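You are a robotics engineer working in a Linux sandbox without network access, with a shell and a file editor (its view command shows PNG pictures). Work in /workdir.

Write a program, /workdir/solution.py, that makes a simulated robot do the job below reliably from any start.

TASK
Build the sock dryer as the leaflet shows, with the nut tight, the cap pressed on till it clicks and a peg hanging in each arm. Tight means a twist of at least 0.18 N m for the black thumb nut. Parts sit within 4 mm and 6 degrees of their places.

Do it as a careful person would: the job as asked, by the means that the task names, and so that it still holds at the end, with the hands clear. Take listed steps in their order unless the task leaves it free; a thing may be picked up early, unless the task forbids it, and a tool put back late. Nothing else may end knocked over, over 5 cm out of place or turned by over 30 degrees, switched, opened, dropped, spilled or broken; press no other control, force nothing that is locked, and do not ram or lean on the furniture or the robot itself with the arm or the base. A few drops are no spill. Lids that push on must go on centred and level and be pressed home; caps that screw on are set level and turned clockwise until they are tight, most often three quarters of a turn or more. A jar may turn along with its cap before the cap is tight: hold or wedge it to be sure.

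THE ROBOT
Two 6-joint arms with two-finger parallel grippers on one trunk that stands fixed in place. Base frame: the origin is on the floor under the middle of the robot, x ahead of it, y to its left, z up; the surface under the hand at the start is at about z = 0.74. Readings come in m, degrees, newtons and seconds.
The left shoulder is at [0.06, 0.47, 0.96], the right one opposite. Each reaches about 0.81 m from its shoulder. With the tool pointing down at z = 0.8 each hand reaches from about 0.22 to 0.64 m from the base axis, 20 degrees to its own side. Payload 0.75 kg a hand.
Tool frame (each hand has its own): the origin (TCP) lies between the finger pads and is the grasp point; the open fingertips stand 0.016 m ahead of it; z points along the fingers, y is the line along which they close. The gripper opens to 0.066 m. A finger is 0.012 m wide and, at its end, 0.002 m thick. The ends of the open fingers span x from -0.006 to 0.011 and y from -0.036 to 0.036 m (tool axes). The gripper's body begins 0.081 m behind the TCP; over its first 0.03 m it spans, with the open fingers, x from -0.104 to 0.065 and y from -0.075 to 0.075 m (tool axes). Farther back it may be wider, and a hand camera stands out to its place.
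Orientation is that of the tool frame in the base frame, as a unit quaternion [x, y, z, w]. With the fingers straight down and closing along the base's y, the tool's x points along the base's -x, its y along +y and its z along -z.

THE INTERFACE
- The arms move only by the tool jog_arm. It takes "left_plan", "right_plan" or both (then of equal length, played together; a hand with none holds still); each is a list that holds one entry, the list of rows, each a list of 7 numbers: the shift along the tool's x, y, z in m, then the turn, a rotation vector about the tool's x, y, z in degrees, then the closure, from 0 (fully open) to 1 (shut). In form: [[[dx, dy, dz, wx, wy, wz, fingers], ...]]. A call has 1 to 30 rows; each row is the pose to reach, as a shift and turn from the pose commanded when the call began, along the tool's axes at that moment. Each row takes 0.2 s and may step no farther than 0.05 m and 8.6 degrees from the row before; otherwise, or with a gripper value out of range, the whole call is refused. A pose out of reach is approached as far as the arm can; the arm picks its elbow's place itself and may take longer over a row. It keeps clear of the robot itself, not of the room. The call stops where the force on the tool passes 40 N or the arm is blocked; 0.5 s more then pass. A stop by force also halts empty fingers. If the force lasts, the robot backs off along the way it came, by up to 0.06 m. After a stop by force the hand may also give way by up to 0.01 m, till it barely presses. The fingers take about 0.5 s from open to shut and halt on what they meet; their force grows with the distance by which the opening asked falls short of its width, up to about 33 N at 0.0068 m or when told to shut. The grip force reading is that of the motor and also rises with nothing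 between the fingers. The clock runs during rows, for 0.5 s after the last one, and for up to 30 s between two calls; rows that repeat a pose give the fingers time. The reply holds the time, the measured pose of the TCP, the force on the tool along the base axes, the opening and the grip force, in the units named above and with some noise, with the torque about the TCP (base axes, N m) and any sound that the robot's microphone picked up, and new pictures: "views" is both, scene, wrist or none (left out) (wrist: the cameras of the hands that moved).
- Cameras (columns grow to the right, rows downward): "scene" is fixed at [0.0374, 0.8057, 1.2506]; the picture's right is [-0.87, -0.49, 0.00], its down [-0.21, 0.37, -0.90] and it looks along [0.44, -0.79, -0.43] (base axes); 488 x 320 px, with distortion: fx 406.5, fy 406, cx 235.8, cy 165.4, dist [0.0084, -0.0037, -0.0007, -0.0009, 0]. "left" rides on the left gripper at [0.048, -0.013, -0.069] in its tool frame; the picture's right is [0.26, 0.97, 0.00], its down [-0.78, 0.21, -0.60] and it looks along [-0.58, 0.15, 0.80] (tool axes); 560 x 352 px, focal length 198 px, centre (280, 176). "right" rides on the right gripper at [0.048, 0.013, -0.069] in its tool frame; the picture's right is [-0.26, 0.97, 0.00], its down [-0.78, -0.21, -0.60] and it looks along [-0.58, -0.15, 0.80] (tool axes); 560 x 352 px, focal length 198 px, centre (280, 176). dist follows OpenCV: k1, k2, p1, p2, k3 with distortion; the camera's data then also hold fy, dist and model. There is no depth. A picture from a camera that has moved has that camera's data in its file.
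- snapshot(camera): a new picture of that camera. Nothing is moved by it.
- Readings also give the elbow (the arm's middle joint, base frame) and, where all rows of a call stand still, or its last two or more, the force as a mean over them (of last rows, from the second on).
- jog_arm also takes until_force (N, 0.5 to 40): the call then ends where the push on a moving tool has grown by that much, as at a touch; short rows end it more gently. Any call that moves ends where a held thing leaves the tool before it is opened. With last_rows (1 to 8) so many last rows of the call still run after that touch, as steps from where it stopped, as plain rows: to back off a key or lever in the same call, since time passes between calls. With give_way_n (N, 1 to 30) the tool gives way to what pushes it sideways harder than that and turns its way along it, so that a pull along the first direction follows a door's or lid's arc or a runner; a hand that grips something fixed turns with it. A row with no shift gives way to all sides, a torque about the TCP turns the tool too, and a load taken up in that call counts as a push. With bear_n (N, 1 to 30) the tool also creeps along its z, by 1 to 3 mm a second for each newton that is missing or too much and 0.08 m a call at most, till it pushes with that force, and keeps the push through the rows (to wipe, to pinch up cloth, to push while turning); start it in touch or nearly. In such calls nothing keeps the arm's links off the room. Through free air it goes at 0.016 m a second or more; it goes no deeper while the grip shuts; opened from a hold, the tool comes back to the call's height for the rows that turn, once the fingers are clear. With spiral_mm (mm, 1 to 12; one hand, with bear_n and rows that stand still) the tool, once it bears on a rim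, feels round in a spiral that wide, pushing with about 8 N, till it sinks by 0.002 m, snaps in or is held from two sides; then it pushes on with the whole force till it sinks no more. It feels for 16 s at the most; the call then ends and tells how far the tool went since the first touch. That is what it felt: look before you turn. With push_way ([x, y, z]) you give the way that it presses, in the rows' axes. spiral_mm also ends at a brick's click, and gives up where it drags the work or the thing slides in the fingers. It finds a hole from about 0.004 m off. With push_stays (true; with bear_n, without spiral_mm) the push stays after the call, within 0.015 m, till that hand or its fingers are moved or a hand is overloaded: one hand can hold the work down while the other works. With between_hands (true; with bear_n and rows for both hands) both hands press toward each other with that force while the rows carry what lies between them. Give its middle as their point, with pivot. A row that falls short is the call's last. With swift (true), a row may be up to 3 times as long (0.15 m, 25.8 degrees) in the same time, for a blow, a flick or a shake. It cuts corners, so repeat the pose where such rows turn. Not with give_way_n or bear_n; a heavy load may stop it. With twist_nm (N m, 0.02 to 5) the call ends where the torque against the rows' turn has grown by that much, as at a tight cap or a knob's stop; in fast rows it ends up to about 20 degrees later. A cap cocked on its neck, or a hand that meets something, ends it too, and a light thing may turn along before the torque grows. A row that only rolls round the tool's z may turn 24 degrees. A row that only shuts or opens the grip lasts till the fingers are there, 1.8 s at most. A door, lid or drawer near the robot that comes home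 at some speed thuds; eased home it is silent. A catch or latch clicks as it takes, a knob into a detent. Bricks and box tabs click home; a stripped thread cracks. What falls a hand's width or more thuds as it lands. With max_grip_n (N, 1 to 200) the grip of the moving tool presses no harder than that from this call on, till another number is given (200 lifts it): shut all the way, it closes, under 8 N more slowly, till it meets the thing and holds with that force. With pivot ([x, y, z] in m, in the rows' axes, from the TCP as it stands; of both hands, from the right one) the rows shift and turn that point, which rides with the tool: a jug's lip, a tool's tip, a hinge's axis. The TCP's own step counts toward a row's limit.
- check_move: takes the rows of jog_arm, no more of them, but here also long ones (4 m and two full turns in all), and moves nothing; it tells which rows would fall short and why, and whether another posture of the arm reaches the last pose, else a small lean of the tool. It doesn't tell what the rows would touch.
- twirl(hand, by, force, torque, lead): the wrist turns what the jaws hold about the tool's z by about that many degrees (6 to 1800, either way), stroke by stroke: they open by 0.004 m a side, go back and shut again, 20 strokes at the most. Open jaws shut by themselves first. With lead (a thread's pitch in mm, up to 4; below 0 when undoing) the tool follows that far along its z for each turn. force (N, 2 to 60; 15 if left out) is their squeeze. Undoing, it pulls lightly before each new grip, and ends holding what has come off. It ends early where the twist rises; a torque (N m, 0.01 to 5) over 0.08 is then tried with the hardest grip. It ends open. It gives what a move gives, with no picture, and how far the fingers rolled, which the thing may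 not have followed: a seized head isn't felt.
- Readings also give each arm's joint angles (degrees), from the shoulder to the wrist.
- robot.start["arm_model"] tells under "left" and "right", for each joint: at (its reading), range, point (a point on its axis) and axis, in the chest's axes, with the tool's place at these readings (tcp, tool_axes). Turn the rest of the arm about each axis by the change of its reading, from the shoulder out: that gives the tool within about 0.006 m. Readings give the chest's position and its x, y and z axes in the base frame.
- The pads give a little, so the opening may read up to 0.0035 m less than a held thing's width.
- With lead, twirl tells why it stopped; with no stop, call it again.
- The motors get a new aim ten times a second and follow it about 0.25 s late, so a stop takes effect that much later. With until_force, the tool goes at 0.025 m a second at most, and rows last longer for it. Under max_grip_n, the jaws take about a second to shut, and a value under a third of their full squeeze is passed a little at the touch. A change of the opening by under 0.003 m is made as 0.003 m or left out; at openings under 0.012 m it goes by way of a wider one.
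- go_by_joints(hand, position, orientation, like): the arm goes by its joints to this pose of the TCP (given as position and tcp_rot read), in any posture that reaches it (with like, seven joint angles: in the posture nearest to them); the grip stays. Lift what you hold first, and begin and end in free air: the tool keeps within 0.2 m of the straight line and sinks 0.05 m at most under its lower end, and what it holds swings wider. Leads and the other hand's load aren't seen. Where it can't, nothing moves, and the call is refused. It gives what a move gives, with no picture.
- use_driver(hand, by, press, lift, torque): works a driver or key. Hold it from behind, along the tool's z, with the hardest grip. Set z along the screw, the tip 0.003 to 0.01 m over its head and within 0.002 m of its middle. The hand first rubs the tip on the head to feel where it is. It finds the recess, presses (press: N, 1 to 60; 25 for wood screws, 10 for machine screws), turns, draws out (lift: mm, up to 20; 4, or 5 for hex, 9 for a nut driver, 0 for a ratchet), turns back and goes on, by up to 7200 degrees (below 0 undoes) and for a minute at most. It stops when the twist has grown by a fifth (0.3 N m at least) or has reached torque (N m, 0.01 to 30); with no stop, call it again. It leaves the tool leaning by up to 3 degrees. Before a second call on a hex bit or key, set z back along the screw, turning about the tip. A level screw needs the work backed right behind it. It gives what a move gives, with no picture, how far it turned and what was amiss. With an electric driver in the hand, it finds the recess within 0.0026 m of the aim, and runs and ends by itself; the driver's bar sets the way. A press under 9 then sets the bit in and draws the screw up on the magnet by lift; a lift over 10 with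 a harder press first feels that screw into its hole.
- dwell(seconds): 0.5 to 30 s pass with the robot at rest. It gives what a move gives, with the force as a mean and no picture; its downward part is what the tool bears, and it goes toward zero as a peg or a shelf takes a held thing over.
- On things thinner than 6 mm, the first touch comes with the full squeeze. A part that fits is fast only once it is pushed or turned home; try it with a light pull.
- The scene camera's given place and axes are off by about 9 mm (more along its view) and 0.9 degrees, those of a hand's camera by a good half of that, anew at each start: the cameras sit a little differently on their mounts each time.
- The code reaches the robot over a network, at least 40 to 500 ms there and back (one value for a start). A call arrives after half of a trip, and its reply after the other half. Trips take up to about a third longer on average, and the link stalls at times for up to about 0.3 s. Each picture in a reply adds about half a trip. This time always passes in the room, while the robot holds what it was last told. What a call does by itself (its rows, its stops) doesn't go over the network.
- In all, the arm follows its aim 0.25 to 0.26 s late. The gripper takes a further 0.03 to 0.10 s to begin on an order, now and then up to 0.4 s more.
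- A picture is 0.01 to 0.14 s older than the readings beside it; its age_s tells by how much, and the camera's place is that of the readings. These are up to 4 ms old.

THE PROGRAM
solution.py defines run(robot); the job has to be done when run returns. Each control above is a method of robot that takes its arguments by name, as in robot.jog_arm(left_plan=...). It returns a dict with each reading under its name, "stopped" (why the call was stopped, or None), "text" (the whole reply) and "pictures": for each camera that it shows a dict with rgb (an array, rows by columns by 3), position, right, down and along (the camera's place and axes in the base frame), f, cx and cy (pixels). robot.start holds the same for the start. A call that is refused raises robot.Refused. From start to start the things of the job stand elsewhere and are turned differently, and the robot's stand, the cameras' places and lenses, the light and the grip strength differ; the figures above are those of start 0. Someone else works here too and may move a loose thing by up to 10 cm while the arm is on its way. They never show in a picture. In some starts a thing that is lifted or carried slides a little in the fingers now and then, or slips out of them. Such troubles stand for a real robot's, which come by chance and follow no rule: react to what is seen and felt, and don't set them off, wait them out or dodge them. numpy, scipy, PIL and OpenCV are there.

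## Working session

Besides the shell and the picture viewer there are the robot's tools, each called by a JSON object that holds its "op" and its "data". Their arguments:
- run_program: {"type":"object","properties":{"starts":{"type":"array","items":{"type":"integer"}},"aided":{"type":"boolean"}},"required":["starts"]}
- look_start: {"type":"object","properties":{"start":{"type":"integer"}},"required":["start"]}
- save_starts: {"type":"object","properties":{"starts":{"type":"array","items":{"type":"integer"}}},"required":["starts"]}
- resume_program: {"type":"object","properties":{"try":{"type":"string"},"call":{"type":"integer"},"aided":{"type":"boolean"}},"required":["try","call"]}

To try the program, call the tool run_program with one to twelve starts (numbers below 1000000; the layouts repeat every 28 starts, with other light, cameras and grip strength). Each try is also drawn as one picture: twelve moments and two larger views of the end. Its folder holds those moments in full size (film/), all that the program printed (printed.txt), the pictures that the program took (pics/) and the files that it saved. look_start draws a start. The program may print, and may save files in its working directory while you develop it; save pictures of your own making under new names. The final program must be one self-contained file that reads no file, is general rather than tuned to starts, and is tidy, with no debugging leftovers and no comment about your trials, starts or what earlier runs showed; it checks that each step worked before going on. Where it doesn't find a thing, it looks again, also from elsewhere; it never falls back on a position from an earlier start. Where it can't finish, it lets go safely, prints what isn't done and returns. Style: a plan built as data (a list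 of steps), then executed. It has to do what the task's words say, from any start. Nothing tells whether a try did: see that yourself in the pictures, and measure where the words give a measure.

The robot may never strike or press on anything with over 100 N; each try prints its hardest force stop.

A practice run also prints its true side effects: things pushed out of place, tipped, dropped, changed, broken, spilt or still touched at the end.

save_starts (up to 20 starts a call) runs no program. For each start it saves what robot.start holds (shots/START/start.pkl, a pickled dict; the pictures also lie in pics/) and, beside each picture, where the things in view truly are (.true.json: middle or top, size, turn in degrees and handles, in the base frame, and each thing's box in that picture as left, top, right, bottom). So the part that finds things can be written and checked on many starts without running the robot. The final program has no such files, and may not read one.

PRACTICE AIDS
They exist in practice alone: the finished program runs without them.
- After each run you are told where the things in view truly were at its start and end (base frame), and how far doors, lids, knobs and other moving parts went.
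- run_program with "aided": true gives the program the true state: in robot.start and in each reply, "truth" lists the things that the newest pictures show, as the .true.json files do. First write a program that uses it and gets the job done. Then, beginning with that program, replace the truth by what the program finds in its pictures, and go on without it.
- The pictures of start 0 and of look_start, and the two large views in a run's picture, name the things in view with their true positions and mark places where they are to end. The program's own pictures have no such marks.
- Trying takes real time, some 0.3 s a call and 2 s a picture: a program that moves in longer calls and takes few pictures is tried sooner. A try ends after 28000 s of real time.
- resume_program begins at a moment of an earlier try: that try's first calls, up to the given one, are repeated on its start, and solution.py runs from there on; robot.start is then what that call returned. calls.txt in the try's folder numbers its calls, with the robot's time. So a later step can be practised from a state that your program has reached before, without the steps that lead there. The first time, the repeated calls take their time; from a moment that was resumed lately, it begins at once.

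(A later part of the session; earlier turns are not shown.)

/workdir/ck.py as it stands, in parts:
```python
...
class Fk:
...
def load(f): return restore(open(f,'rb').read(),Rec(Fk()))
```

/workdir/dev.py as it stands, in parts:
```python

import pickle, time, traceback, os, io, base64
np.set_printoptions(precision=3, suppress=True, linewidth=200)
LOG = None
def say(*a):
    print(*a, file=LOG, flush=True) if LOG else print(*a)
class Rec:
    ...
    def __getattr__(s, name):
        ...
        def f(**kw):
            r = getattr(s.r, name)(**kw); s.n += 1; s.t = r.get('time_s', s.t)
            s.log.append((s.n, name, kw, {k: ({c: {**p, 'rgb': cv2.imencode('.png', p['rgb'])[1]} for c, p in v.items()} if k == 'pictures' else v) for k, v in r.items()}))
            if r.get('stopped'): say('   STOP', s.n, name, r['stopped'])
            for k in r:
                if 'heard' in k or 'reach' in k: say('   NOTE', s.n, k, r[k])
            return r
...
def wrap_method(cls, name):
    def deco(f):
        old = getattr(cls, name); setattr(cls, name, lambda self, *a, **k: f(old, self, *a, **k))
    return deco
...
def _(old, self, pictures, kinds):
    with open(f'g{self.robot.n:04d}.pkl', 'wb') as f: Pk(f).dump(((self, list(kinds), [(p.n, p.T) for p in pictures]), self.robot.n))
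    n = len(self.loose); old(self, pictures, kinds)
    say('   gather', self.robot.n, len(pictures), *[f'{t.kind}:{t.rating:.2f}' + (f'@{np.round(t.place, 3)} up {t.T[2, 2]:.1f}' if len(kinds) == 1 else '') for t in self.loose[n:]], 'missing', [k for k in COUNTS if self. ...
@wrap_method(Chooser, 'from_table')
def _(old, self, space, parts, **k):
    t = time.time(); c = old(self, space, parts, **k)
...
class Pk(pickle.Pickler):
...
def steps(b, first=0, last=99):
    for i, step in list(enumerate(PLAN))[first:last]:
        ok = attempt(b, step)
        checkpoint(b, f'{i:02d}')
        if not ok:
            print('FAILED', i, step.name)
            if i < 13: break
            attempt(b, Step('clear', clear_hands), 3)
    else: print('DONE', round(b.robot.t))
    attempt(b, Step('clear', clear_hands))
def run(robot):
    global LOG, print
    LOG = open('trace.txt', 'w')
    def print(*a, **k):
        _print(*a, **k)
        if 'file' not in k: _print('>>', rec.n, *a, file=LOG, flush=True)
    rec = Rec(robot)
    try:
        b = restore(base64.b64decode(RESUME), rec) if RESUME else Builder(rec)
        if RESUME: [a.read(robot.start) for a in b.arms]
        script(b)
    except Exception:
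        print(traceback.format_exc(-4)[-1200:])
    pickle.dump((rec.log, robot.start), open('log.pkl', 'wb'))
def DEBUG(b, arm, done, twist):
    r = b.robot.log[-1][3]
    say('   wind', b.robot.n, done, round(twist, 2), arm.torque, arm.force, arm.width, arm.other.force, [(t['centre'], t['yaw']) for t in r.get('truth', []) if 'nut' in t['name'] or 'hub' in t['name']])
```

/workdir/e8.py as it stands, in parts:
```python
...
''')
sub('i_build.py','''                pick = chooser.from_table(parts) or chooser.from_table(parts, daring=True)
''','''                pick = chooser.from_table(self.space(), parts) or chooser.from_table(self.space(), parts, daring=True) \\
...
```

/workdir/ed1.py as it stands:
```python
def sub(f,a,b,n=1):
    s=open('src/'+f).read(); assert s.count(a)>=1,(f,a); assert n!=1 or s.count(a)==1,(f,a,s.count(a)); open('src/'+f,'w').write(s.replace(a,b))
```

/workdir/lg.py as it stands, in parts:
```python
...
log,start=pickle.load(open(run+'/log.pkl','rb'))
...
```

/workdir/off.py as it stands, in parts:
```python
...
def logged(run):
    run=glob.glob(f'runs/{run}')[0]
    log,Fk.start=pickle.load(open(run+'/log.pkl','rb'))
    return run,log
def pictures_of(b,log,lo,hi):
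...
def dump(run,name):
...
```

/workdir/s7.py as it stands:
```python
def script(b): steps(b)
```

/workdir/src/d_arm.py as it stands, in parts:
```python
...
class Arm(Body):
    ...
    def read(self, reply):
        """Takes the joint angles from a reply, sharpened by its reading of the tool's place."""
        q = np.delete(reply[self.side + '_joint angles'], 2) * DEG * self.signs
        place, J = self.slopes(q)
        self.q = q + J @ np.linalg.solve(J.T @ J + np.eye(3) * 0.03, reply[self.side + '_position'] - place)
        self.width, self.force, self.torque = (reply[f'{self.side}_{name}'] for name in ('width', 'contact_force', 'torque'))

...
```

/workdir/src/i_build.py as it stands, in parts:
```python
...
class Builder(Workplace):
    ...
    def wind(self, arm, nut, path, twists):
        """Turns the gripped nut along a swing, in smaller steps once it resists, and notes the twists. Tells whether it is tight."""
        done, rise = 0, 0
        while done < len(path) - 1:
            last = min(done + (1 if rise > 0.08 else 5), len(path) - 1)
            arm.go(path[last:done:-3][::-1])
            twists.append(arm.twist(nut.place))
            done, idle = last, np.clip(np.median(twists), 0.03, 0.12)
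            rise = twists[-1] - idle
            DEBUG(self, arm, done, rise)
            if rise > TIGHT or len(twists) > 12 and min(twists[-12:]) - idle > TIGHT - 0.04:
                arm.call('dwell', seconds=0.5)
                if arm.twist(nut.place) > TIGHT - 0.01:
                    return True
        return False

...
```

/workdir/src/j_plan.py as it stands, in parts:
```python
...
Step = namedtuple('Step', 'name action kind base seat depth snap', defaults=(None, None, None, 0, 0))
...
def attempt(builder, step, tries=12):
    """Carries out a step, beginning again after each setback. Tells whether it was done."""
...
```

```bash
cd /workdir; grep "^CK" runs/028_start0/trace.txt; awk '/CK 12/,/CK 13/' runs/028_start0/trace.txt | cut -c1-170 | head -90; cut -d' ' -f2- runs/028_start0/calls.txt | head -5
```

```text
CK 00 call 82 t 134 22:43:12
CK 01 call 149 t 260 22:44:49
CK 02 call 212 t 349 22:46:03
CK 03 call 270 t 435 22:47:05
CK 04 call 316 t 507 22:48:02
CK 05 call 428 t 730 22:51:26
CK 06 call 491 t 836 22:52:52
CK 07 call 552 t 950 22:54:27
CK 08 call 594 t 1014 22:55:20
CK 09 call 731 t 1276 22:59:04
CK 10 call 818 t 1441 23:01:21
CK 11 call 865 t 1511 23:02:26
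CK 12 call 905 t 1569 23:03:31
CK 13 call 1231 t 2130 23:21:10
CK 14 call 1231 t 2130 23:22:42
CK 15 call 1231 t 2130 23:25:14
CK 16 call 1231 t 2130 23:28:59
CK 17 call 1231 t 2130 23:34:16
CK 18 call 1231 t 2130 23:38:00
CK 19 call 1231 t 2130 23:43:37
CK 20 call 1231 t 2130 23:47:56
CK 12 call 905 t 1569 23:03:31
>> 908 tighten the nut: no free way for the left arm
>> 908 tighten the nut: no free way for the left arm
>> 908 tighten the nut: no free way for the left arm
>> 908 tighten the nut: no free way for the left arm
>> 908 tighten the nut: no free way for the left arm
>> 908 tighten the nut: no free way for the left arm
   sight 912  stand 0.88 [-0.8 -1.  -3.2] l 0.4 0.1s
   sight 920 nut 0.83 [ 1.3 -0.7 -0.3  0.1 -0.1  0.1] stand 0.60 [ 0.2 -1.5 -3.2] r 0.2 0.2s
   wind 924 5 0.0 [-0.04, 0.24, 0.05] [7.5, 4.7, 0.7] 0.0289 [0.5, -0.5, 15.8] [([0.486, -0.08, 0.907], -94.0)]
   wind 925 10 0.01 [0.07, 0.2, 0.06] [7.0, 5.4, -0.3] 0.0289 [-0.3, -1.2, 15.4] [([0.486, -0.08, 0.907], -94.0)]
   wind 926 15 -0.02 [0.27, -0.04, 0.03] [6.5, 5.0, -4.6] 0.0289 [0.3, 0.1, 15.7] [([0.486, -0.08, 0.907], -94.0)]
   wind 927 20 -0.02 [0.12, 0.23, 0.02] [6.0, 5.3, -1.6] 0.0289 [1.8, -1.4, 15.3] [([0.486, -0.08, 0.907], -94.0)]
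   wind 928 25 0.0 [0.02, 0.12, 0.04] [1.1, -0.1, -3.4] 0.0289 [2.1, -1.7, 16.4] [([0.485, -0.08, 0.907], -94.0)]
   wind 929 30 -0.0 [-0.05, 0.18, 0.04] [1.9, 1.2, 0.1] 0.0289 [0.4, -1.2, 15.9] [([0.486, -0.08, 0.907], -94.0)]
   wind 930 35 0.0 [0.08, 0.04, 0.04] [0.7, 0.6, -0.1] 0.0289 [1.2, -2.4, 15.5] [([0.486, -0.08, 0.907], -94.0)]
   wind 931 40 -0.01 [0.2, -0.22, 0.03] [-0.4, -2.1, -0.1] 0.0289 [0.5, -0.8, 15.0] [([0.486, -0.08, 0.907], -94.0)]
   wind 932 44 0.02 [0.23, -0.12, 0.06] [-1.0, -1.9, -1.4] 0.0289 [0.7, -1.7, 16.0] [([0.486, -0.08, 0.907], -94.0)]
   wind 937 5 0.01 [-0.11, 0.16, 0.05] [1.7, 0.9, 0.9] 0.0307 [-0.1, -2.0, 15.8] [([0.486, -0.08, 0.907], -94.0)]
   wind 938 10 0.02 [0.1, 0.15, 0.06] [1.7, 0.9, 0.6] 0.0307 [0.6, -1.9, 14.9] [([0.486, -0.08, 0.907], -94.0)]
   wind 939 15 -0.01 [0.13, 0.17, 0.03] [1.5, -0.7, 0.3] 0.0307 [0.9, -0.8, 16.4] [([0.486, -0.08, 0.907], -94.0)]
   wind 940 20 0.01 [0.24, 0.17, 0.05] [0.8, 1.3, -2.2] 0.0307 [-0.3, -0.4, 16.2] [([0.486, -0.08, 0.907], -94.0)]
   wind 941 25 0.0 [0.06, 0.13, 0.04] [-3.7, -3.5, 0.2] 0.0307 [1.6, -1.9, 15.8] [([0.486, -0.08, 0.907], -94.0)]
   wind 942 30 0.0 [0.11, -0.02, 0.04] [-2.5, -3.0, 0.7] 0.0307 [0.6, -0.3, 14.7] [([0.486, -0.08, 0.907], -94.0)]
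   wind 943 35 0.01 [0.13, 0.04, 0.05] [-2.5, -2.1, -0.8] 0.0307 [-0.2, -2.0, 15.2] [([0.486, -0.08, 0.907], -94.0)]
   wind 944 40 -0.0 [0.21, -0.11, 0.03] [-3.5, -3.6, 0.4] 0.0307 [-0.7, -1.4, 16.0] [([0.486, -0.08, 0.907], -94.0)]
   wind 945 44 0.07 [0.1, 0.06, 0.1] [-3.7, -3.1, 0.4] 0.0307 [0.4, -0.2, 15.7] [([0.486, -0.08, 0.907], -94.0)]
   sight 950 nut 0.81 [-0.5  0.3 -0.5  0.1 -0.1 -0.8] stand 0.68 [-0.3 -1.4 -3.9] r 0.6 0.2s
   wind 954 5 0.01 [-0.09, 0.1, 0.05] [4.2, 2.0, 1.3] 0.0289 [0.2, -1.1, 15.3] [([0.486, -0.08, 0.907], -94.0)]
   wind 955 10 -0.03 [-0.1, 0.05, 0.01] [4.0, 2.6, 0.7] 0.0289 [0.7, -0.9, 15.9] [([0.486, -0.08, 0.907], -94.0)]
   wind 956 15 -0.03 [-0.05, 0.04, 0.01] [3.6, 2.5, -0.4] 0.0289 [0.1, -0.8, 15.6] [([0.486, -0.08, 0.907], -94.0)]
   wind 957 20 -0.01 [-0.03, 0.07, 0.03] [3.1, 3.6, -1.1] 0.0289 [0.5, -0.8, 17.4] [([0.486, -0.08, 0.907], -94.0)]
   wind 958 25 -0.01 [0.27, -0.1, 0.03] [-1.5, -2.5, 0.0] 0.0289 [0.3, -0.2, 15.6] [([0.486, -0.08, 0.907], -94.0)]
   wind 959 30 -0.01 [0.16, -0.05, 0.03] [-1.5, -0.7, -1.0] 0.0289 [0.9, -0.6, 14.7] [([0.486, -0.08, 0.907], -94.0)]
   wind 960 35 0.06 [0.21, -0.15, 0.1] [-2.6, -3.2, -0.3] 0.0289 [1.2, -1.2, 14.1] [([0.486, -0.08, 0.907], -94.0)]
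   wind 961 40 0.0 [0.21, -0.13, 0.04] [-1.5, -3.6, 0.1] 0.0289 [1.0, -0.9, 15.5] [([0.486, -0.08, 0.907], -94.0)]
   wind 962 44 0.02 [0.21, -0.2, 0.06] [-2.5, -3.7, 0.6] 0.0289 [-0.2, -0.8, 15.2] [([0.486, -0.08, 0.907], -94.0)]
   wind 967 5 -0.0 [-0.13, 0.12, 0.04] [1.3, 0.6, 1.5] 0.0307 [0.5, -1.1, 15.4] [([0.486, -0.08, 0.907], -94.0)]
   wind 968 10 0.03 [-0.08, 0.13, 0.07] [2.0, 1.1, 1.4] 0.0307 [-0.1, -0.6, 16.0] [([0.486, -0.08, 0.907], -94.0)]
   wind 969 15 0.01 [0.1, 0.21, 0.05] [0.9, 0.1, 1.3] 0.0307 [-0.4, -0.7, 15.0] [([0.486, -0.08, 0.907], -94.0)]
   wind 970 20 -0.02 [0.1, 0.26, 0.02] [0.7, 0.7, 0.1] 0.0307 [-0.2, 0.2, 15.9] [([0.486, -0.08, 0.907], -94.0)]
   wind 971 25 -0.01 [0.08, 0.11, 0.03] [-3.7, -2.9, 0.4] 0.0307 [-0.2, -0.6, 16.2] [([0.486, -0.08, 0.907], -94.0)]
   wind 972 30 -0.0 [0.2, -0.08, 0.04] [-1.0, -1.3, -0.2] 0.0307 [0.4, 0.5, 15.4] [([0.486, -0.08, 0.907], -94.0)]
   wind 973 35 0.07 [0.24, -0.11, 0.11] [-2.1, -2.4, -0.6] 0.0307 [-0.2, -0.4, 16.5] [([0.486, -0.08, 0.907], -94.0)]
   wind 974 40 0.03 [0.19, -0.06, 0.06] [-2.8, -5.0, 0.5] 0.0307 [0.4, -0.4, 15.5] [([0.486, -0.08, 0.907], -94.0)]
   wind 975 44 0.01 [0.18, -0.04, 0.05] [-2.4, -3.1, 0.3] 0.0307 [-0.4, -0.4, 16.4] [([0.486, -0.08, 0.907], -94.0)]
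   sight 980 nut 0.81 [-0.5  0.5 -0.3 -0.2  0.   0.4] stand 0.64 [-0.6 -1.2 -3.7] r 0.2 0.2s
   wind 984 5 0.02 [0.03, 0.25, 0.06] [3.4, 2.3, 0.4] 0.0289 [0.4, -0.6, 16.7] [([0.486, -0.08, 0.907], -94.0)]
   wind 985 10 0.01 [-0.1, 0.1, 0.05] [2.7, 2.8, 0.6] 0.0289 [0.0, -0.9, 16.0] [([0.486, -0.08, 0.907], -94.0)]
   wind 986 15 -0.01 [-0.12, 0.03, 0.03] [2.9, 2.0, 0.7] 0.0289 [0.5, -1.1, 15.5] [([0.486, -0.08, 0.907], -94.0)]
   wind 987 20 0.0 [-0.08, 0.19, 0.04] [2.2, 2.5, -0.7] 0.0289 [-0.2, 0.1, 16.0] [([0.486, -0.08, 0.907], -94.0)]
   wind 988 25 -0.03 [0.08, -0.04, 0.01] [-0.2, -1.0, -0.4] 0.0289 [-0.1, -0.6, 16.6] [([0.486, -0.08, 0.907], -94.0)]
   wind 989 30 0.01 [0.09, -0.05, 0.05] [0.3, -1.2, -0.5] 0.0289 [0.8, -0.3, 15.4] [([0.486, -0.08, 0.907], -94.0)]
   wind 990 35 0.03 [0.16, -0.14, 0.07] [-1.1, -1.7, 0.3] 0.0289 [0.5, 0.1, 16.3] [([0.486, -0.08, 0.907], -94.0)]
   wind 991 40 0.01 [0.13, -0.05, 0.05] [0.5, -1.7, 0.2] 0.0289 [-0.4, -0.5, 15.9] [([0.486, -0.08, 0.907], -94.0)]
   wind 992 44 0.04 [0.12, -0.04, 0.08] [-1.4, -2.5, 0.1] 0.0289 [-0.1, -0.9, 15.6] [([0.486, -0.08, 0.907], -94.0)]
   wind 997 5 0.03 [-0.14, 0.19, 0.07] [4.2, 2.7, 1.1] 0.0307 [0.9, -0.1, 15.9] [([0.486, -0.08, 0.907], -94.0)]
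   wind 998 10 0.03 [0.07, 0.07, 0.07] [3.3, 2.0, 0.4] 0.0307 [-0.3, -0.3, 16.7] [([0.486, -0.08, 0.907], -94.0)]
   wind 999 15 -0.0 [-0.09, 0.17, 0.04] [3.2, 2.8, 0.1] 0.0307 [0.2, -0.4, 16.4] [([0.486, -0.08, 0.907], -94.0)]
   wind 1000 20 -0.02 [-0.03, 0.14, 0.02] [2.5, 2.8, 0.4] 0.0307 [-0.6, 0.2, 16.3] [([0.486, -0.08, 0.907], -94.0)]
   wind 1001 25 -0.02 [0.15, -0.09, 0.02] [-0.6, -1.5, 0.1] 0.0307 [-0.2, 0.5, 16.1] [([0.486, -0.08, 0.907], -94.0)]
   wind 1002 30 -0.0 [0.11, 0.03, 0.04] [1.2, -0.3, 0.0] 0.0307 [-1.3, -0.5, 15.1] [([0.486, -0.08, 0.907], -94.0)]
   wind 1003 35 -0.02 [0.19, -0.08, 0.02] [-1.2, -1.3, 0.4] 0.0307 [0.2, 0.1, 15.5] [([0.486, -0.08, 0.907], -94.0)]
   wind 1004 40 0.02 [0.12, -0.12, 0.06] [-1.6, -3.9, -0.3] 0.0307 [0.0, -0.4, 16.7] [([0.486, -0.08, 0.907], -94.0)]
   wind 1005 44 0.03 [0.11, 0.05, 0.07] [-1.0, -2.9, 0.2] 0.0307 [1.9, -0.8, 16.9] [([0.486, -0.08, 0.907], -94.0)]
   sight 1010 nut 0.78 [-0.1 -0.1 -0.5  0.1  0.1 -0.2] stand 0.69 [-0.7 -1.  -3.8] r 0.3 0.4s
   wind 1014 5 0.03 [-0.05, 0.09, 0.06] [6.4, 4.1, -0.2] 0.0292 [0.4, -0.5, 15.2] [([0.486, -0.08, 0.907], -94.0)]
   wind 1015 10 0.01 [-0.01, 0.08, 0.05] [5.6, 3.2, 0.9] 0.0289 [0.4, -1.0, 16.0] [([0.486, -0.08, 0.907], -94.0)]
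   wind 1016 15 -0.02 [-0.16, -0.02, 0.02] [4.8, 4.4, -0.1] 0.0289 [0.2, -1.3, 15.4] [([0.486, -0.08, 0.907], -94.0)]
   wind 1017 20 -0.01 [-0.1, 0.13, 0.03] [2.6, 3.0, 0.8] 0.0289 [0.6, -1.5, 15.7] [([0.486, -0.08, 0.907], -94.0)]
   wind 1018 25 0.02 [0.08, 0.01, 0.06] [0.5, -0.3, -0.4] 0.0289 [-0.6, 0.2, 16.0] [([0.485, -0.08, 0.907], -94.0)]
   wind 1019 30 -0.01 [0.03, 0.07, 0.03] [0.5, 0.1, 0.0] 0.0289 [1.0, -0.2, 17.0] [([0.485, -0.08, 0.907], -94.0)]
   wind 1020 35 0.02 [-0.05, -0.13, 0.06] [-0.3, -0.8, 0.7] 0.0289 [-0.1, 0.4, 15.7] [([0.486, -0.08, 0.907], -94.0)]
   wind 1021 40 0.02 [0.09, -0.05, 0.07] [0.0, -1.6, -0.1] 0.0289 [-0.1, -0.9, 16.7] [([0.486, -0.08, 0.907], -94.0)]
   wind 1022 44 0.04 [0.15, -0.09, 0.09] [-0.1, -2.0, 0.0] 0.0289 [0.1, -0.3, 15.9] [([0.486, -0.08, 0.907], -94.0)]
   wind 1027 5 0.03 [-0.08, 0.18, 0.07] [3.8, 2.6, 0.4] 0.0307 [0.3, -0.7, 16.4] [([0.486, -0.08, 0.907], -94.0)]
   wind 1028 10 0.01 [-0.09, 0.1, 0.05] [3.8, 2.8, 0.3] 0.0307 [0.0, 0.9, 14.9] [([0.486, -0.08, 0.907], -94.0)]
   wind 1029 15 -0.02 [0.18, -0.01, 0.02] [4.2, 4.2, 0.8] 0.0307 [-0.4, -1.5, 15.8] [([0.486, -0.08, 0.907], -94.0)]
   wind 1030 20 -0.03 [-0.03, 0.12, 0.01] [3.4, 2.6, 0.1] 0.0307 [-0.4, -0.9, 16.6] [([0.486, -0.08, 0.907], -94.0)]
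   wind 1031 25 -0.03 [0.21, -0.06, 0.02] [-1.1, -1.5, -0.2] 0.0307 [-1.1, 0.5, 16.3] [([0.486, -0.08, 0.907], -94.0)]
   wind 1032 30 0.03 [0.18, -0.11, 0.07] [0.4, -1.2, 0.7] 0.0307 [-0.1, 0.0, 16.0] [([0.486, -0.08, 0.907], -94.0)]
   wind 1033 35 0.0 [0.18, -0.13, 0.05] [0.5, -2.3, 0.6] 0.0307 [0.1, -0.3, 16.5] [([0.486, -0.08, 0.907], -94.0)]
   wind 1034 40 -0.01 [0.31, -0.02, 0.04] [-1.8, -2.2, -0.3] 0.0307 [-0.3, -0.6, 15.9] [([0.486, -0.08, 0.907], -94.0)]
   wind 1035 44 -0.0 [0.11, 0.01, 0.04] [-0.7, -1.9, 0.3] 0.0307 [-0.1, -0.3, 16.3] [([0.486, -0.08, 0.907], -94.0)]
   sight 1040 nut 0.77 [-0.3  0.1 -0.7  0.2  0.1 -0.4] stand 0.64 [-0.7 -1.1 -4.2] r 0.2 0.3s
   wind 1044 5 0.02 [-0.07, 0.03, 0.05] [5.6, 3.9, -0.6] 0.0292 [-0.3, -0.1, 16.4] [([0.486, -0.08, 0.907], -94.0)]
   wind 1045 10 0.02 [0.02, 0.07, 0.06] [5.0, 3.3, 0.4] 0.0292 [0.0, -0.2, 15.7] [([0.486, -0.08, 0.907], -94.0)]
   wind 1046 15 0.02 [-0.03, -0.01, 0.06] [4.9, 4.1, -0.3] 0.0292 [0.4, -1.2, 15.5] [([0.486, -0.08, 0.907], -94.0)]
   wind 1047 20 -0.0 [-0.06, 0.02, 0.04] [5.1, 3.7, -1.1] 0.0292 [-1.6, 0.1, 16.0] [([0.486, -0.08, 0.907], -94.0)]
   wind 1048 25 0.0 [0.06, -0.03, 0.05] [0.7, 0.2, 0.3] 0.0289 [0.0, 0.0, 15.4] [([0.486, -0.08, 0.907], -94.0)]
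0.8 s go_by_joints
1.8 s jog_arm
2.6 s go_by_joints
4.0 s jog_arm
6.4 s jog_arm
```

```bash
cd /workdir; export OMP_NUM_THREADS=1 OPENBLAS_NUM_THREADS=1
cat > e11.py <<'E'
from ed1 import sub
sub('i_build.py','''            DEBUG(self, arm, done, rise)
''','')
s=open('dev.py').read()
s=s.replace("""            s.log.append((s.n, name, kw, {k: ({c: {**p, 'rgb': cv2.imencode('.png', p['rgb'])[1]} for c, p in v.items()} if k == 'pictures' else v) for k, v in r.items()}))
""","""            s.log = [(s.n, name, kw, {k: ({c: {**p, 'rgb': cv2.imencode('.png', p['rgb'])[1]} for c, p in v.items()} if k == 'pictures' else v) for k, v in r.items()})]
            with open('log.pk', 'ab') as f: pickle.dump(s.log[0], f)
            if s.n > CAP[0]: raise RuntimeError('too many calls')
""")
s=s.replace("LOG = None\n","LOG = None\nCAP = [2900]\n")
s=s.replace("""    pickle.dump((rec.log, robot.start), open('log.pkl', 'wb'))
""","")
s=s.replace("    rec = Rec(robot)\n","    rec = Rec(robot)\n    with open('log.pk', 'wb') as f: pickle.dump(robot.start, f)\n")
a=s.index('def DEBUG'); s=s[:a]+'''@wrap_method(Arm, 'twist')
def _(old, self, point):
    t = old(self, point); say('   wind', self.robot.n, round(t, 2), self.force, self.width, self.other.force); return t
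'''
s=s.replace("""        ok = attempt(b, step)
""","""        ok = attempt(b, step, 7)
""").replace("""            if i < 13: break
            attempt(b, Step('clear', clear_hands), 3)
""","""            break
""").replace("""    attempt(b, Step('clear', clear_hands))
""","""    attempt(b, Step('clear', clear_hands), 3)
""")
s=s.replace("""    with open(f'g{self.robot.n:04d}.pkl', 'wb') as f: Pk(f).dump(((self, list(kinds), [(p.n, p.T) for p in pictures]), self.robot.n))
    n = len(self.loose); old(self, pictures, kinds)
""","""    with open(f'g{self.robot.n:04d}.pkl', 'wb') as f: Pk(f).dump(((self, list(kinds), [(p.n, p.T) for p in pictures]), self.robot.n))
    n = len(self.loose)
    with open(f'/tmp/gather{os.getpid() % 3}.lock', 'w') as lock:
        fcntl.flock(lock, fcntl.LOCK_EX); old(self, pictures, kinds)
""").replace("import pickle, time,","import fcntl, pickle, time,")
open('dev.py','w').write(s)
s=open('off.py').read()
s=s.replace("""    log,Fk.start=pickle.load(open(run+'/log.pkl','rb'))
""","""    if os.path.exists(run+'/log.pkl'): log,Fk.start=pickle.load(open(run+'/log.pkl','rb'))
    else:
        f=open(run+'/log.pk','rb'); Fk.start=pickle.load(f); log=[]
        with suppress(EOFError,pickle.UnpicklingError):
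            while 1: log.append(pickle.load(f))
""")
open('off.py','w').write(s)
E
python3 e11.py; python3 mk.py s7.py; cat lg.py; df -h /workdir | tail -1; du -sh runs
```

```text
import pickle,sys,glob,numpy as np
run=glob.glob(f'runs/{sys.argv[1]}')[0]
log,start=pickle.load(open(run+'/log.pkl','rb'))
a,b=int(sys.argv[2]),int(sys.argv[3]); names=sys.argv[4:]
for n,name,kw,r in log:
    if a<=n<=b:
        side='left' if 'left_plan' in kw or kw.get('hand')=='left' or kw.get('camera')=='left' else 'right'
        rows=len(kw.get(side+'_plan',[[]])[0])
        if name in('jog_arm','go_by_joints'): print(n,side[0],rows,r['time_s'],r[side+'_position'],'F',r[side+'_contact_force'],'w',r[side+'_width'],'q',np.round(np.delete(r[side+'_joint angles'],2)).astype(int).tolist(),r['stopped'] or '',[r[k] for k in r if 'heard' in k] or '')
        else: print(n,name,side[0] if name=='snapshot' else '',[r[k] for k in r if 'heard' in k] or '')
        t=[(t['name'],t['centre'],t['yaw'],t['tilt']) for t in r.get('truth',[]) if any(x in t['name'] for x in names)]
        if t and (name=='snapshot' or 'all' in names): print('     ',t)
/dev/vda        252G  5.1G   77G   7% /
3.5G	runs
```

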